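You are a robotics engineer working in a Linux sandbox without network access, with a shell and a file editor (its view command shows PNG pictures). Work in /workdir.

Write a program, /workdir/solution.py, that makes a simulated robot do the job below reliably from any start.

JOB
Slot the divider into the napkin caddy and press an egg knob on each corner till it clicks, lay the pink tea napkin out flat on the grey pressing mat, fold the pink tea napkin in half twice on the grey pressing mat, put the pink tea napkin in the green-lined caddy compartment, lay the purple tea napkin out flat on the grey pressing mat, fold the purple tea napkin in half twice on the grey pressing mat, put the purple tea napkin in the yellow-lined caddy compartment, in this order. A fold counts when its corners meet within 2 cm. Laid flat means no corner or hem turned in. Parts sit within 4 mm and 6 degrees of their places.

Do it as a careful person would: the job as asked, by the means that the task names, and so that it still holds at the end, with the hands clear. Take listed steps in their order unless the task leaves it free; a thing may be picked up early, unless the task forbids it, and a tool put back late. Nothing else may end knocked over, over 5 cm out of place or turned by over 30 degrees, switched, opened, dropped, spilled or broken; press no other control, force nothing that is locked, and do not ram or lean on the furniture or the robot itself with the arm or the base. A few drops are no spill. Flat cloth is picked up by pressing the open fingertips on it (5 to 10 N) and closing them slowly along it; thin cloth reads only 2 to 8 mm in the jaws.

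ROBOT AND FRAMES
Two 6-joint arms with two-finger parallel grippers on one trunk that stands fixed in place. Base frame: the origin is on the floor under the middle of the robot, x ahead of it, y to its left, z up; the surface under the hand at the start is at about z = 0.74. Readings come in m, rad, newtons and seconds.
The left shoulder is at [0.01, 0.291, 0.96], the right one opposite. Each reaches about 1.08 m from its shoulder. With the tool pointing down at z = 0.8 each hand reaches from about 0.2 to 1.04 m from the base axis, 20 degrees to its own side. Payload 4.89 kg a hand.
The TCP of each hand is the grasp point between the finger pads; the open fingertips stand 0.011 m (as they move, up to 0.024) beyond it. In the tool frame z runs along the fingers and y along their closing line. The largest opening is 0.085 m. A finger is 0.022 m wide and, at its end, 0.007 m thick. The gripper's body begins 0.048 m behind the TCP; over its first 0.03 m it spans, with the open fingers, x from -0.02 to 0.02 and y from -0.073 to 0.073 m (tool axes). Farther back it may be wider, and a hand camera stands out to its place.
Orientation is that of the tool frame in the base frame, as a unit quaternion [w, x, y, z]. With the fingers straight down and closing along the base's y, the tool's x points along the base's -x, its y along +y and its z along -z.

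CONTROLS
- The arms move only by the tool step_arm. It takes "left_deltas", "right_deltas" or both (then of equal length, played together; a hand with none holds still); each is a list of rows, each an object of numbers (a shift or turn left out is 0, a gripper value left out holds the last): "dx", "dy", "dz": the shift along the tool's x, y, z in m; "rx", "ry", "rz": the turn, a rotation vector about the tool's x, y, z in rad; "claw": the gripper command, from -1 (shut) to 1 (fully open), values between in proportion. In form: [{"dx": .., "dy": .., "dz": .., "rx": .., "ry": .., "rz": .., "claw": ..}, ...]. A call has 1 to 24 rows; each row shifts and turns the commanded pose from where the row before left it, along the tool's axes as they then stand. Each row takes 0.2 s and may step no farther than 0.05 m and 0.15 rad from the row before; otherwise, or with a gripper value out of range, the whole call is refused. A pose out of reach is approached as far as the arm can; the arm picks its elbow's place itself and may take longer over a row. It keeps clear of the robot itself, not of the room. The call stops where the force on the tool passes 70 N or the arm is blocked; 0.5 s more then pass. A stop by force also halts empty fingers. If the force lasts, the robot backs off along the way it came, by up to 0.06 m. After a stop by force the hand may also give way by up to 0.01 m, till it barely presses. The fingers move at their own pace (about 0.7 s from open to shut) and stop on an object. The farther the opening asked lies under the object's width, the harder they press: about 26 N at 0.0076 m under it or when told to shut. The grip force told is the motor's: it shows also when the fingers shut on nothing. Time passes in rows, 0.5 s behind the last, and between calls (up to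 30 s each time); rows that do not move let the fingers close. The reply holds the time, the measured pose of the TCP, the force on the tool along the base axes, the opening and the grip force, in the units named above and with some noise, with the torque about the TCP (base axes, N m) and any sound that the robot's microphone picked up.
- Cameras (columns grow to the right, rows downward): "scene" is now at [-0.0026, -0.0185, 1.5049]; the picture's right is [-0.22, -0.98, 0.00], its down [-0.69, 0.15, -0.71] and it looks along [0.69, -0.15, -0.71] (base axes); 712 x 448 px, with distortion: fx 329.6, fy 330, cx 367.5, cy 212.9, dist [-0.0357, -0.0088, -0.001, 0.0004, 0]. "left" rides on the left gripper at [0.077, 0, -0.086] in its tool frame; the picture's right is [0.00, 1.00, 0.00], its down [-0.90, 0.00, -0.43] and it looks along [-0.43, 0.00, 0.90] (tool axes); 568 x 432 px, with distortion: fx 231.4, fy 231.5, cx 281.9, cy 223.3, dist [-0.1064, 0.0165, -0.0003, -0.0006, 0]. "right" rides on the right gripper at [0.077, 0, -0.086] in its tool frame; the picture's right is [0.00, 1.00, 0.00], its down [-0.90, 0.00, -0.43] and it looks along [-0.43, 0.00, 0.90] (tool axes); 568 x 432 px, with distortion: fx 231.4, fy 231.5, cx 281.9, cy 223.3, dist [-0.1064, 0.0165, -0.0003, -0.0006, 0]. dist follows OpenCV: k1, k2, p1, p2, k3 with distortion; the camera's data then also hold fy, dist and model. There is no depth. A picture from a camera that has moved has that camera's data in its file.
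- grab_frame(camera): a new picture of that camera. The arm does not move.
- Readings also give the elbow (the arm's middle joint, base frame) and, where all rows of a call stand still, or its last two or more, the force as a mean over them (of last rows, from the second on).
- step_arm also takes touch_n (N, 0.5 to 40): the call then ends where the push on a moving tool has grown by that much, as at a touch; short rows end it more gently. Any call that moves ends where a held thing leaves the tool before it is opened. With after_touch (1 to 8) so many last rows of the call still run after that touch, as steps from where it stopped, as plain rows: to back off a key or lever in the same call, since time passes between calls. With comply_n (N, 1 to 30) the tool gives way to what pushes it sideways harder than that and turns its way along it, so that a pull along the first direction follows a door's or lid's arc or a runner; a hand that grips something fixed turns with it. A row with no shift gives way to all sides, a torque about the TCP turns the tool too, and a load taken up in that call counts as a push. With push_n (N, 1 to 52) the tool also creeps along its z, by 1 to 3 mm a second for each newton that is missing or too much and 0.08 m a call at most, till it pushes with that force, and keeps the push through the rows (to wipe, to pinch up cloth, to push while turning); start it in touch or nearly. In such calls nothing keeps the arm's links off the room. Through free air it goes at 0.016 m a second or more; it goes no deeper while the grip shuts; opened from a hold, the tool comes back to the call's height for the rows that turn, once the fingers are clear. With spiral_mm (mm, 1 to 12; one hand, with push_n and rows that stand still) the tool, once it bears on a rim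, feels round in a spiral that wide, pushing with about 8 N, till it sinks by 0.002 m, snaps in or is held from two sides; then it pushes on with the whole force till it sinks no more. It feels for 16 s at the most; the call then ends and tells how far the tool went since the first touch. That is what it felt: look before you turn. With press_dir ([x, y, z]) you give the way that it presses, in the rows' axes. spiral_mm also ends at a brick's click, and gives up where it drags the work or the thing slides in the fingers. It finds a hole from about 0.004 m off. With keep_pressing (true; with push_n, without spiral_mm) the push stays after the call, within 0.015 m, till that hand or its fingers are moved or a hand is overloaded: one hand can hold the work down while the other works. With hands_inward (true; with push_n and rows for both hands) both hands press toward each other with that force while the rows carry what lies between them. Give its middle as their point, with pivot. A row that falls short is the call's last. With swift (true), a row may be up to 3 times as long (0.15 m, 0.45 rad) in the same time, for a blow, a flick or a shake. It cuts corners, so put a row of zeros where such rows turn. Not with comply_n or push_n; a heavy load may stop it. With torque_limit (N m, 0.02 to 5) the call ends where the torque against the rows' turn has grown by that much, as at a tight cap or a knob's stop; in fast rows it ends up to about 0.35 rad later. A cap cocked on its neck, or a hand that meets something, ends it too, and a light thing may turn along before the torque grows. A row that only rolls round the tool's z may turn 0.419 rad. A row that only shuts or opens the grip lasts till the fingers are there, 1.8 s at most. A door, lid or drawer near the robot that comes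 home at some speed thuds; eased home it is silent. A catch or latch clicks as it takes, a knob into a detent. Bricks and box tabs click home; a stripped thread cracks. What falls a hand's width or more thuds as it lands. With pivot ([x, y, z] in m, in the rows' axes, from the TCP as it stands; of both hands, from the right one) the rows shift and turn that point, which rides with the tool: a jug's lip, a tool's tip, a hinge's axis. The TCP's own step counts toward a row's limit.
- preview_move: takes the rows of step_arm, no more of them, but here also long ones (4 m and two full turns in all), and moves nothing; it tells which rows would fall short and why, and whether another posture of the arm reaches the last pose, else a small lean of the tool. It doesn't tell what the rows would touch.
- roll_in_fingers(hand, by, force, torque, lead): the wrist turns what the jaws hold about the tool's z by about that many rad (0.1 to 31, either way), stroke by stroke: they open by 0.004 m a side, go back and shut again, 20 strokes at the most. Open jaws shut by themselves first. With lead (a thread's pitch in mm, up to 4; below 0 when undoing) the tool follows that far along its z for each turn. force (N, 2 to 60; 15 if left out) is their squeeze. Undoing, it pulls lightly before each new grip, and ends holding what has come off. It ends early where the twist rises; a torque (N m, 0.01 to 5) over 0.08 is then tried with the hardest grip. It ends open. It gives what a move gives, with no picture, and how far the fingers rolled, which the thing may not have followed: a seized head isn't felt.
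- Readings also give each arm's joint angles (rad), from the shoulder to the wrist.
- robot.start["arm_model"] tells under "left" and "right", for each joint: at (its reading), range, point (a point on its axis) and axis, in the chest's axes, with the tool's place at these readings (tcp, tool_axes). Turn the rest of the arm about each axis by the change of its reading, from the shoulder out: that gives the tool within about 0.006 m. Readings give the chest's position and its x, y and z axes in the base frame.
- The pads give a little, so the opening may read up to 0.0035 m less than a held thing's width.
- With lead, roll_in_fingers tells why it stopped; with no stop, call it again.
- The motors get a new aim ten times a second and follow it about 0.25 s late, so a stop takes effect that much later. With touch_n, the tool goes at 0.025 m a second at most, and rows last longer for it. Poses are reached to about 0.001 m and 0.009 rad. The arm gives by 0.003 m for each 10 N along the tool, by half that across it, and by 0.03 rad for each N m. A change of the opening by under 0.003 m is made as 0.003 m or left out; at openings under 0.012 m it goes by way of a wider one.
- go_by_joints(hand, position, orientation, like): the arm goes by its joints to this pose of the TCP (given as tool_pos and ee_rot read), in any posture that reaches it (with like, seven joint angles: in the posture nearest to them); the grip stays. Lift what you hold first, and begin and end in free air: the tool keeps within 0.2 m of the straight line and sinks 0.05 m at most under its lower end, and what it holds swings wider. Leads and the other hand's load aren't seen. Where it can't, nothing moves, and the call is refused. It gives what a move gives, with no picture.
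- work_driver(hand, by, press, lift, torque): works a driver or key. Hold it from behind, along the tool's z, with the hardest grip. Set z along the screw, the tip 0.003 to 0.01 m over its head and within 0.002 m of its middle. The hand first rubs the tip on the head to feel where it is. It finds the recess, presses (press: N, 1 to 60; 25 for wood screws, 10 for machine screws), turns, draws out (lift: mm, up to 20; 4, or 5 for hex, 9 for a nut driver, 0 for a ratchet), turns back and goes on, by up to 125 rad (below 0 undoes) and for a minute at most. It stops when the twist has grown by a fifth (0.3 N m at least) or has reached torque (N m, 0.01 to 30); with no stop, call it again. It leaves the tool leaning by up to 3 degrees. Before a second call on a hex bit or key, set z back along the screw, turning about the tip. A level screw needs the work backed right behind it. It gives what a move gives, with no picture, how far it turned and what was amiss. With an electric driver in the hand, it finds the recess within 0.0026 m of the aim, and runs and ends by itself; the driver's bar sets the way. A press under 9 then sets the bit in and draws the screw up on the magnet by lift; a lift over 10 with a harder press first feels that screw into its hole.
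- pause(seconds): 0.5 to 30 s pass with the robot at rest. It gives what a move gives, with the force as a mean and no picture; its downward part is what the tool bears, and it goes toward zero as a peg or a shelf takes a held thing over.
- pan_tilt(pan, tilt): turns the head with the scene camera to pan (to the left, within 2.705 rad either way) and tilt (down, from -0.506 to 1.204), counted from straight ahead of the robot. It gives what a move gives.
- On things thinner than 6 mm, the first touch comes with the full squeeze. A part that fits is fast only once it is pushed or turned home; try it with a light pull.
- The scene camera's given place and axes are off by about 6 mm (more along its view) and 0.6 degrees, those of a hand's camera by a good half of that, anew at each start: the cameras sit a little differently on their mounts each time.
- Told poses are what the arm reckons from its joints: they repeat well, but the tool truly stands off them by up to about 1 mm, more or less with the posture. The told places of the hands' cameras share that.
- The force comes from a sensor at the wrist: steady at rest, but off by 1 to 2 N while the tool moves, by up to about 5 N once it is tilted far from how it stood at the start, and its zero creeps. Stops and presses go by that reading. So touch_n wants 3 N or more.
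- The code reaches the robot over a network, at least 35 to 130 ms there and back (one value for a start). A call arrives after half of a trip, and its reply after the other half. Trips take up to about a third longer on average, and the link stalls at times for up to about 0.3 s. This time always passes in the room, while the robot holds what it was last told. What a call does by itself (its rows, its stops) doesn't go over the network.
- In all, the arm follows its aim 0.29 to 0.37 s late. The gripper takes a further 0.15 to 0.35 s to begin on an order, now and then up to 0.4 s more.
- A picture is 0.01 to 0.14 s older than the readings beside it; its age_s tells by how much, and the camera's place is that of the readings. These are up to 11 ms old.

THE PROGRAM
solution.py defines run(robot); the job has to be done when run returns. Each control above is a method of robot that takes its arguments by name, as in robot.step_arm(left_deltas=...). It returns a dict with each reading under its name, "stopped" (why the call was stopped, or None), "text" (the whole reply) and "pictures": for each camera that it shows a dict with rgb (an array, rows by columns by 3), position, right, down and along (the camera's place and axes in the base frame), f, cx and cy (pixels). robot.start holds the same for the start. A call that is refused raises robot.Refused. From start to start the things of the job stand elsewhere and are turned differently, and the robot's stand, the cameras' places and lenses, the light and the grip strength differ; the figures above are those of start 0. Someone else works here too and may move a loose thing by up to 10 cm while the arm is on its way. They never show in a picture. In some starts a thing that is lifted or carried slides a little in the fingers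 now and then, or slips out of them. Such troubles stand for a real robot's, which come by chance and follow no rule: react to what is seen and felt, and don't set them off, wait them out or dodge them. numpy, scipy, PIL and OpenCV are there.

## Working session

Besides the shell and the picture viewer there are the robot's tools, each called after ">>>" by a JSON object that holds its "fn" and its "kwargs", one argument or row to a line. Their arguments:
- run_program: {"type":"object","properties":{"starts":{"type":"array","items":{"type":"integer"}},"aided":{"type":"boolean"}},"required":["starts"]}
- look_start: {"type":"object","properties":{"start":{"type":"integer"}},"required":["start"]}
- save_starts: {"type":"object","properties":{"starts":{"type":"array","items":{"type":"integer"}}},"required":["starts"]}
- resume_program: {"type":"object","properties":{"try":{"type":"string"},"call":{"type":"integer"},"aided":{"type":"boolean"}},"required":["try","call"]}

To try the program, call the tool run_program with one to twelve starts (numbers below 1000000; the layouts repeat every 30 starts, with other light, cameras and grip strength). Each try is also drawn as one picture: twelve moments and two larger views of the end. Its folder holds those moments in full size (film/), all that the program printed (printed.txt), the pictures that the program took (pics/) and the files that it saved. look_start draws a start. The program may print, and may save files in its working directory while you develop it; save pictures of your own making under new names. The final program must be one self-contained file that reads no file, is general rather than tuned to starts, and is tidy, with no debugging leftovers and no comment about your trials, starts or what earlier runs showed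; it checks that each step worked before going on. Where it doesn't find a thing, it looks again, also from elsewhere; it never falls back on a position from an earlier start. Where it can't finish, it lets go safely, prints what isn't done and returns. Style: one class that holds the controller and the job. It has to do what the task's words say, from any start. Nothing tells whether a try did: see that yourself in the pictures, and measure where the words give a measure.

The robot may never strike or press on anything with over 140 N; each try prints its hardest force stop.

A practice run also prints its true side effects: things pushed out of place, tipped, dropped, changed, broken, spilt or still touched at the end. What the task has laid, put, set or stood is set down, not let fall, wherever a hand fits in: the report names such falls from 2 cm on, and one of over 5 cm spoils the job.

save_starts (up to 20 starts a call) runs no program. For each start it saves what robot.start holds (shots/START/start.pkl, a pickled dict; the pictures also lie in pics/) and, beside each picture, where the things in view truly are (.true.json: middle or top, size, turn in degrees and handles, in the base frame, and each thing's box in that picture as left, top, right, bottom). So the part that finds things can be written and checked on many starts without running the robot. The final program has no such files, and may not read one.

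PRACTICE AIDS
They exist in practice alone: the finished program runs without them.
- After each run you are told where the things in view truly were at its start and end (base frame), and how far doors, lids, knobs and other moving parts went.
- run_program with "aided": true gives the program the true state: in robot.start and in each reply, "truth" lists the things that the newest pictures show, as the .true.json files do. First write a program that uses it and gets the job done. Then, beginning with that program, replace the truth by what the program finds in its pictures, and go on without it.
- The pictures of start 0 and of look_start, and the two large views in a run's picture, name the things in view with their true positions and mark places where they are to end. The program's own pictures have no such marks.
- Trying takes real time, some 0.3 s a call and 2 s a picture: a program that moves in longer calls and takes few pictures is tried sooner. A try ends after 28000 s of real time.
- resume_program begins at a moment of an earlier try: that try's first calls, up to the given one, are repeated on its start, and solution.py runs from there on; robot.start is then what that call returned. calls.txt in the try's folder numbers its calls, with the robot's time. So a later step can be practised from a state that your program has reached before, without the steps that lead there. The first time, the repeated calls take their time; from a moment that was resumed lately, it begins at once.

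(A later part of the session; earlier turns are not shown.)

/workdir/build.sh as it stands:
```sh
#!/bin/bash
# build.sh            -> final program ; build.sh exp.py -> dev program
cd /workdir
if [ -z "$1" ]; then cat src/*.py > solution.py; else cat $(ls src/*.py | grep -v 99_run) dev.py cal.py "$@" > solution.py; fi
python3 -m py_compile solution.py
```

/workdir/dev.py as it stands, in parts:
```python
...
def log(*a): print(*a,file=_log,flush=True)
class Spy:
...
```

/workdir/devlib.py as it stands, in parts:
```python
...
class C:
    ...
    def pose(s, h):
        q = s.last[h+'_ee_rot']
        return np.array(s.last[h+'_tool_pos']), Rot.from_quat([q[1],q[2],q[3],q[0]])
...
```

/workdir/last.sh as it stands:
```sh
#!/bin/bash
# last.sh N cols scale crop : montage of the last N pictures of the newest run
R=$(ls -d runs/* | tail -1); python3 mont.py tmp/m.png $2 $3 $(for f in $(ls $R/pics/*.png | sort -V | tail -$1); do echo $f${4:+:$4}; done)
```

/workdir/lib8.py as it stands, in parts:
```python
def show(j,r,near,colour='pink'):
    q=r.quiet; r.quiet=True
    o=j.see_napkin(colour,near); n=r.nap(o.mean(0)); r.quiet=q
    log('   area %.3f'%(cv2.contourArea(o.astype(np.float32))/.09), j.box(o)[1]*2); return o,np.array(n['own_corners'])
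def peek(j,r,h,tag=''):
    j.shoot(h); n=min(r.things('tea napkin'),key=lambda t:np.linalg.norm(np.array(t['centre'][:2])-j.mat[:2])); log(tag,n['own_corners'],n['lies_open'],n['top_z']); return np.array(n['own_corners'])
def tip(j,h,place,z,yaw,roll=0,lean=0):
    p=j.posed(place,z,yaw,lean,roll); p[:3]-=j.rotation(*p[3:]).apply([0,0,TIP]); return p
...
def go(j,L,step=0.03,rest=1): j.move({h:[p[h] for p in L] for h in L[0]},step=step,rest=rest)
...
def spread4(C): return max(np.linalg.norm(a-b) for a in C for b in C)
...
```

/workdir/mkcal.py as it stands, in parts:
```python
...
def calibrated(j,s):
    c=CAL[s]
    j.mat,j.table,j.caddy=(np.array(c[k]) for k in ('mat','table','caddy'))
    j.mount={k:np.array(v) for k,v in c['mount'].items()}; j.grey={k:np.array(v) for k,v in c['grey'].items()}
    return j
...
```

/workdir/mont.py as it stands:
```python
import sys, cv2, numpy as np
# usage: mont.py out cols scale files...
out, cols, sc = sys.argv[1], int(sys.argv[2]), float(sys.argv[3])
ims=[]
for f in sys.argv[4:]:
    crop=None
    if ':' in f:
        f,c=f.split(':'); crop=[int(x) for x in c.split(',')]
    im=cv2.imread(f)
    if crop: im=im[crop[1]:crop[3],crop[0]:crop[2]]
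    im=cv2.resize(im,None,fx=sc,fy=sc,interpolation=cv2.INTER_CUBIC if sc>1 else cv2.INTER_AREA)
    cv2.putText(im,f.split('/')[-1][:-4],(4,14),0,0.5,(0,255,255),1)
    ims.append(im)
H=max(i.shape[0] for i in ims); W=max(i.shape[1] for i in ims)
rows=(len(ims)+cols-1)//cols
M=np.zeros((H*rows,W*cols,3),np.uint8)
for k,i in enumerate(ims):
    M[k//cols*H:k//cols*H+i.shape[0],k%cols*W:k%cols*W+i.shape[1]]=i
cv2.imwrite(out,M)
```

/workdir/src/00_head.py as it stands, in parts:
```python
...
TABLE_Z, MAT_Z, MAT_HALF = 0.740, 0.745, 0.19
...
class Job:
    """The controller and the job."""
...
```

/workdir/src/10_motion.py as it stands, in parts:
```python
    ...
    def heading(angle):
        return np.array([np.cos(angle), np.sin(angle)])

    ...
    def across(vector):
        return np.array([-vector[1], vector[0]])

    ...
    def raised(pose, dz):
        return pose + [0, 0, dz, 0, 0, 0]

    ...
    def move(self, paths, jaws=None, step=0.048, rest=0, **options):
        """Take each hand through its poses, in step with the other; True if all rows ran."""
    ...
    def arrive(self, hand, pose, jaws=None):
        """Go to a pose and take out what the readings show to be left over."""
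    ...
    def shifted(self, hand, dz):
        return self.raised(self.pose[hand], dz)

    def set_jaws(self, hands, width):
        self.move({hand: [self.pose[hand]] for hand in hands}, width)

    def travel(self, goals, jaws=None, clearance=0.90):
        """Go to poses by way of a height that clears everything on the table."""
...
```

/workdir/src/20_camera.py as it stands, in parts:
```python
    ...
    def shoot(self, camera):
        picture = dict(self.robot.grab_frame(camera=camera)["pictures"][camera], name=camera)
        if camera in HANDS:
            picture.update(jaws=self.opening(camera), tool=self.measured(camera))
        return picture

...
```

```bash
cd /workdir && R=$(ls -d runs/* | tail -1); grep "push_n\|^[a-z\[]\|TRUE\|area\|n4 \|reach" $R/log.txt | cut -c1-170 | tail -n +4; ./last.sh 9 4 1.2 120,20,450,300
```

```text
  . t=374.5/16 n3 l 0.7256 -0.0416 0.7699 f+0.8+0.6+8.9 o30.4 g0 r 0.5861 -0.0509 0.7720 f-3.9-0.6+9.5 o30.4 g1 {'push_n': 8} 
  . t=376.8/26 n3 l 0.7176 -0.0416 0.7701 f-0.1+0.3+7.5 o15.0 g0 r 0.5868 -0.0506 0.7728 f+1.1+0.7+8.4 o14.7 g2 {'push_n': 8} 
  . t=378.5/37 n5 l 0.7109 -0.0421 0.7705 f+3.5-0.3+7.0 o4.6 g4 r 0.5871 -0.0516 0.7726 f+0.6-1.4+8.8 o3.5 g6 {'push_n': 8} 
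ploughed [[0.71, -0.199, 0.748], [0.712, -0.191, 0.746], [0.7, 0.101, 0.748], [0.708, 0.081, 0.761]] 0.46 0.769
pinched [[0.71, -0.199, 0.748], [0.712, -0.191, 0.746], [0.7, 0.101, 0.748], [0.708, 0.081, 0.761]] 0.46 0.769
  . t=383.9/62 n4 l 0.7110 -0.0412 0.9545 f-0.2-0.5-0.1 o1.8 g30 r 0.5848 -0.0515 0.9500 f+0.4-0.3-0.3 o2.1 g30  
hung [[0.733, -0.082, 0.808], [0.618, -0.085, 0.745], [0.688, -0.066, 0.765], [0.73, -0.018, 0.836]] 0.14 0.942
down [[0.625, 0.023, 0.752], [0.599, -0.11, 0.746], [0.579, -0.024, 0.746], [0.598, -0.003, 0.758]] 0.3 0.768
free [[0.625, 0.023, 0.752], [0.599, -0.11, 0.746], [0.579, -0.023, 0.746], [0.599, 0.0, 0.758]] 0.31 0.769
free [[0.625, 0.023, 0.752], [0.599, -0.11, 0.746], [0.579, -0.023, 0.746], [0.599, 0.0, 0.758]] 0.31 0.769
   TRUE nap [0.662, -0.083, 0.752] [[0.625, 0.023, 0.752], [0.599, -0.11, 0.746], [0.579, -0.023, 0.746], [0.599, 0.0, 0.758]] 0.31 0.769
   area 0.317 [0.2041 0.1777]
spread 0.13565028566132842
```

View /workdir/tmp/m.png

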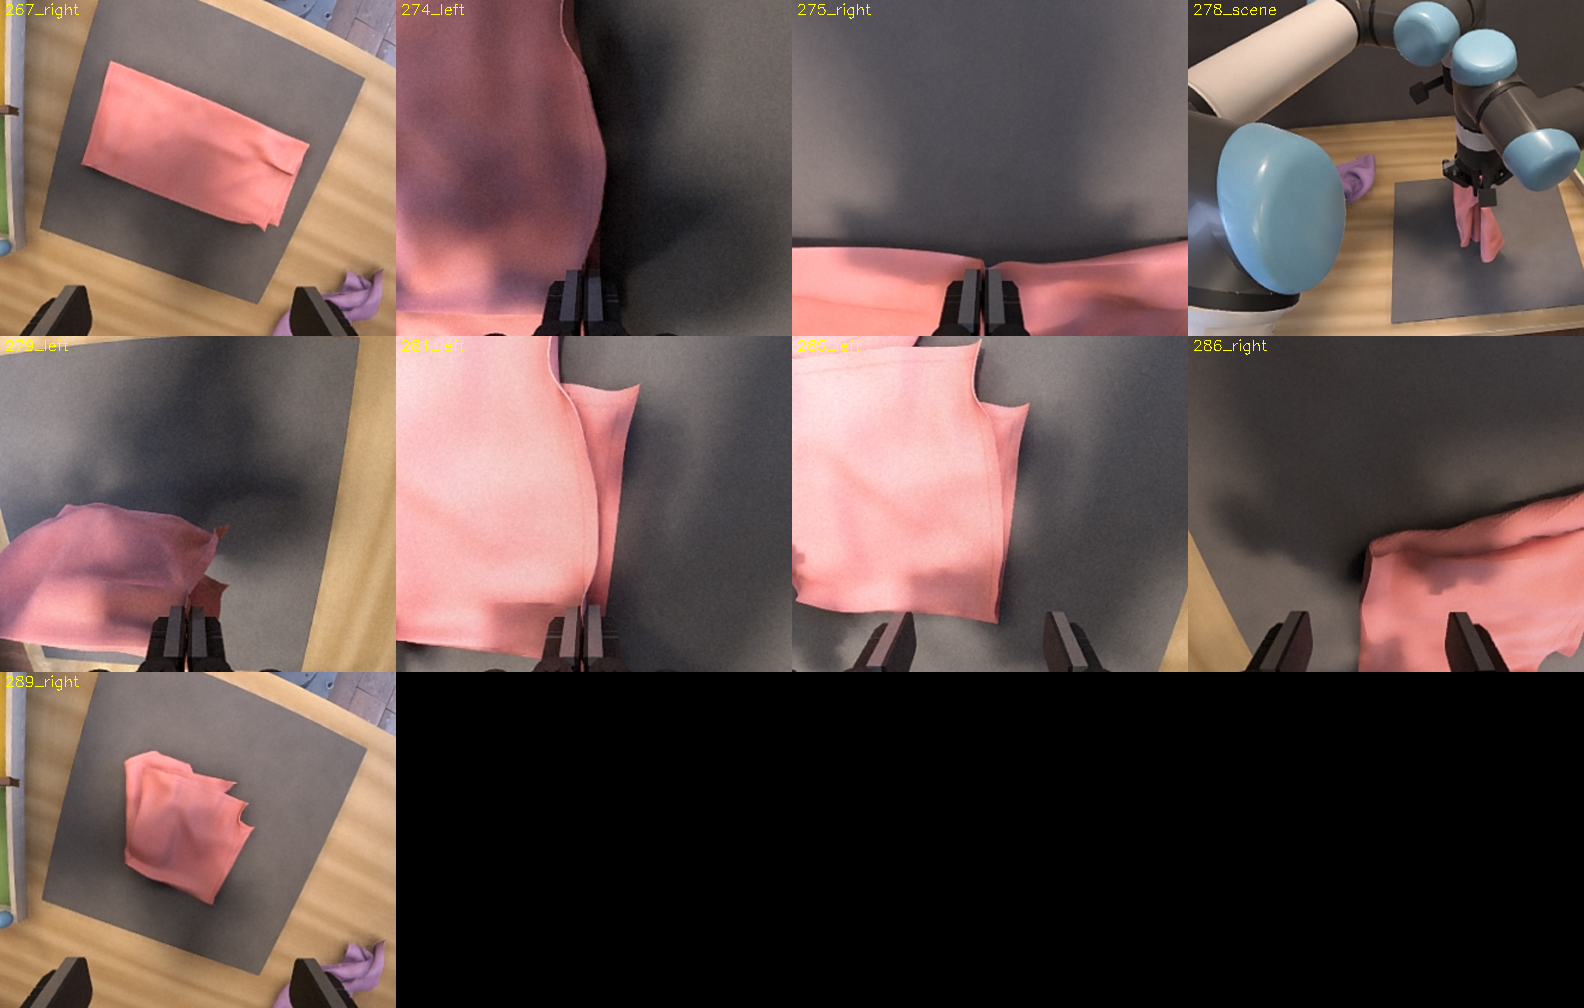

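```bash
cd /workdir
cat >> lib8.py <<'E'
def deep(j,r,h,pt,nb,yaw,w,gap,t,f,n=4,shots=False):
    nn=j.heading(nb); sg=np.sign(j.across(j.heading(yaw))@nn)
    def at(width): return tip(j,h,pt-(w-gap-width/2)*nn,MAT_Z,yaw,-sg*t/(max(width,0.012)+0.007))
    j.travel({h:j.raised(at(w),0.03)},w,0.82); j.arrive(h,j.raised(at(w),0.002))
    j.move({h:[j.pose[h]]},rest=2,push_n=f)
    for wd in list(np.linspace(w,0.012,n)[1:])+[0]:
        q=at(wd); q[2]=j.pose[h][2]; j.move({h:[q]},wd,rest=2 if wd else 4,push_n=f)
        if shots: j.shoot(h)
    j.move({h:[j.raised(at(0),0.015)]},step=0.01)
E
cat > e13.py <<'E'
def run(robot):
    r=Spy(robot); j=calibrated(Job(r),7); m=j.mat; h='right'
    pt=np.array([.65,-.208]); nb=-np.pi/2; yaw=0.0
    deep(j,r,h,pt,nb,yaw,0.044,0.005,0.002,8,shots=True); peek(j,r,h,'gripped')
    P=lambda y,z,x=m[0],yw=0: {h:tip(j,h,(x,m[1]+y),z,yw)}
    go(j,[P(-0.05,0.86),P(0,1.04),P(-0.16,1.04)],0.03,3); j.shoot('scene'); peek(j,r,h,'hung')
    go(j,[P(0.06,0.875)],0.02,3); j.shoot('scene'); C=peek(j,r,h,'half')
    low=C[C[:,2]<0.8]; e=low[:,1].mean(); log(low)
    go(j,[P(e-m[1]+0.032,0.757,low[:,0].mean()-0.073)],0.015,3); peek(j,r,h,'down')
    j.set_jaws([h],0.016); j.move({h:[j.shifted(h,0.04)]},step=0.02); j.set_jaws([h],0.07); peek(j,r,h,'free')
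    o,C=show(j,r,m[:2]); log('spread',spread4(C))
E
./build.sh lib8.py e13.py
```

```text
(no output)
```

>>> {"fn": "resume_program", "kwargs": {
  "try": "028_start7",
  "call": 219,
  "aided": true
}}

```text
start 7: the program ran to its end; ended at 402 s after 30 calls; force stops 0; side effects: none; picture: runs/031_start7/film.png
truly, at the start (base frame, m): napkin caddy middle [0.704, -0.407, 0.76], turned 103.0 degrees; caddy divider middle [0.697, -0.124, 0.771], turned -79.0 degrees; egg knob middle [0.781, -0.016, 0.76], turned -84.0 degrees; egg knob middle [0.523, 0.014, 0.76], turned 85.0 degrees; egg knob middle [0.519, -0.042, 0.76], turned 164.0 degrees; egg knob middle [0.612, -0.158, 0.76], turned -159.0 degrees; tea napkin middle [0.534, 0.286, 0.762], its own corners [[0.551, 0.381, 0.741], [0.557, 0.276, 0.74], [0.502, 0.181, 0.741], [0.556, 0.292, 0.795]], 18% lying open; grey pressing mat top [0.653, -0.058, 0.745], turned -90.0 degrees; green-lined caddy compartment top [0.798, -0.385, 0.748], turned 103.0 degrees; tea napkin middle [0.823, 0.264, 0.755], its own corners [[0.704, 0.305, 0.751], [0.734, 0.247, 0.747], [0.946, 0.23, 0.741], [0.855, 0.38, 0.744]], 30% lying open; yellow-lined caddy compartment top [0.611, -0.429, 0.748], turned 103.0 degrees
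truly, at the end (base frame, m): napkin caddy middle [0.705, -0.407, 0.76], turned 103.0 degrees; caddy divider middle [0.705, -0.408, 0.778], turned -77.0 degrees; egg knob middle [0.915, -0.444, 0.788], turned 43.0 degrees; egg knob middle [0.876, -0.281, 0.788], turned 142.0 degrees; egg knob middle [0.495, -0.37, 0.788], turned 170.0 degrees; tea napkin middle [0.631, -0.125, 0.758], its own corners [[0.638, -0.11, 0.761], [0.587, -0.151, 0.774], [0.65, -0.159, 0.747], [0.685, -0.171, 0.753]], 24% lying open; grey pressing mat top [0.653, -0.058, 0.745], turned -90.0 degrees; green-lined caddy compartment top [0.798, -0.385, 0.748], turned 103.0 degrees; tea napkin middle [0.823, 0.264, 0.755], its own corners [[0.704, 0.305, 0.751], [0.734, 0.247, 0.747], [0.946, 0.23, 0.741], [0.855, 0.38, 0.744]], 30% lying open; yellow-lined caddy compartment top [0.611, -0.429, 0.748], turned 103.0 degrees
```

```bash
cd /workdir && R=$(ls -d runs/* | tail -1); grep "push_n\|^[a-z\[]\|TRUE\|area\|reach" $R/log.txt | cut -c1-170; ./last.sh 12 4 1.2 120,20,450,300
```

```text
  . t=374.2/11 n3 r 0.6505 -0.1918 0.7679 f-3.1-1.1+11.8 o45.1 g2 {'push_n': 8} 
  . t=375.5/15 n3 r 0.6506 -0.1885 0.7692 f-0.7-5.9+9.3 o33.9 g3 {'push_n': 8} 
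  . t=377.4/23 n3 r 0.6507 -0.1838 0.7701 f-1.4-5.9+9.3 o23.1 g3 {'push_n': 8} 
  . t=378.8/29 n3 r 0.6505 -0.1788 0.7705 f-0.4-5.7+7.0 o11.9 g3 {'push_n': 8} 
  . t=380.5/35 n5 r 0.6502 -0.1727 0.7704 f-2.8-3.6+7.7 o8.4 g22 {'push_n': 8} 
gripped [[0.712, -0.202, 0.746], [0.713, -0.191, 0.746], [0.707, 0.102, 0.748], [0.719, 0.082, 0.761]] 0.48 0.768
hung [[0.713, -0.236, 1.015], [0.59, -0.202, 0.862], [0.651, -0.159, 0.746], [0.692, -0.224, 0.777]] 0.12 1.053
half [[0.709, -0.014, 0.846], [0.593, -0.147, 0.767], [0.65, -0.159, 0.747], [0.685, -0.169, 0.753]] 0.29 0.888
[[ 0.593 -0.147  0.767]
down [[0.635, -0.11, 0.76], [0.587, -0.15, 0.775], [0.65, -0.159, 0.747], [0.685, -0.171, 0.753]] 0.24 0.79
free [[0.638, -0.11, 0.761], [0.587, -0.151, 0.774], [0.65, -0.159, 0.747], [0.685, -0.171, 0.753]] 0.24 0.785
   TRUE nap [0.631, -0.125, 0.758] [[0.638, -0.11, 0.761], [0.587, -0.151, 0.774], [0.65, -0.159, 0.747], [0.685, -0.171, 0.753]] 0.24 0.785
   area 0.250 [0.1772 0.1569]
spread 0.10220078277586732
```

View /workdir/tmp/m.png

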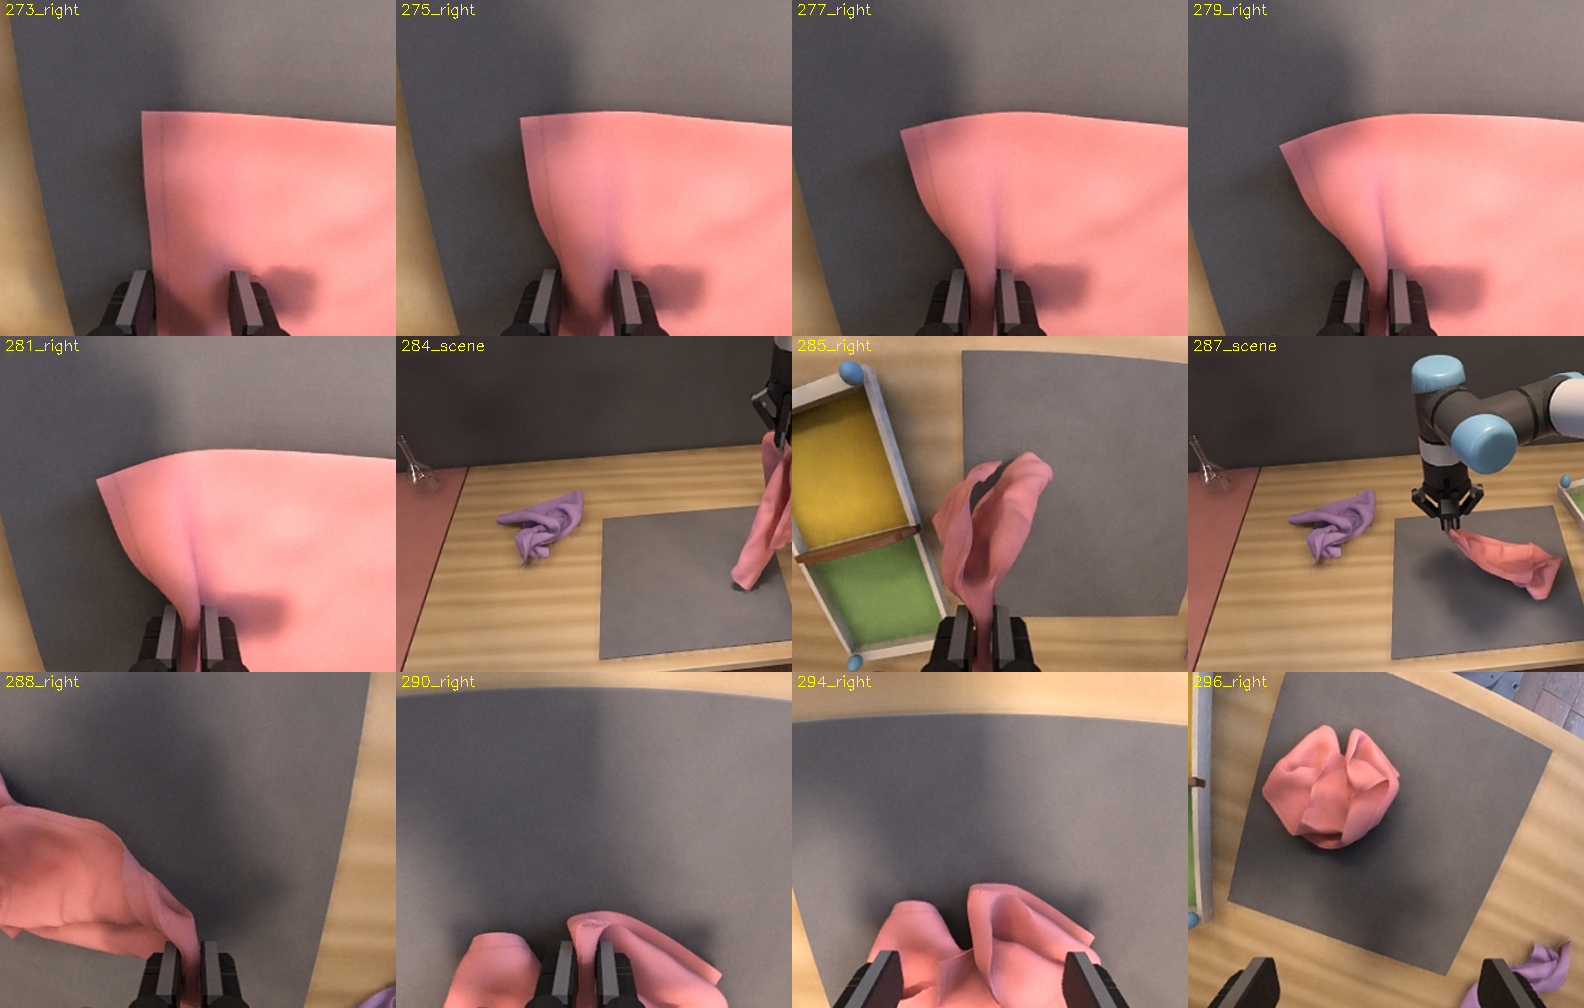

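```bash
cd /workdir; ls
```

```text
__pycache__
build.sh
cal.py
cam.py
col.py
dev.py
devlib.py
e1.py
e10.py
e11.py
e12.py
e13.py
e2.py
e3.py
e4.py
e5.py
e6.py
e7.py
e8.py
e9.py
fake.py
last.sh
lg.sh
lib8.py
mkcal.py
mont.py
off.py
pics
runs
shots
solution.py
src
start0
t1.py
t2.py
t3.py
tmp
truth.py
```

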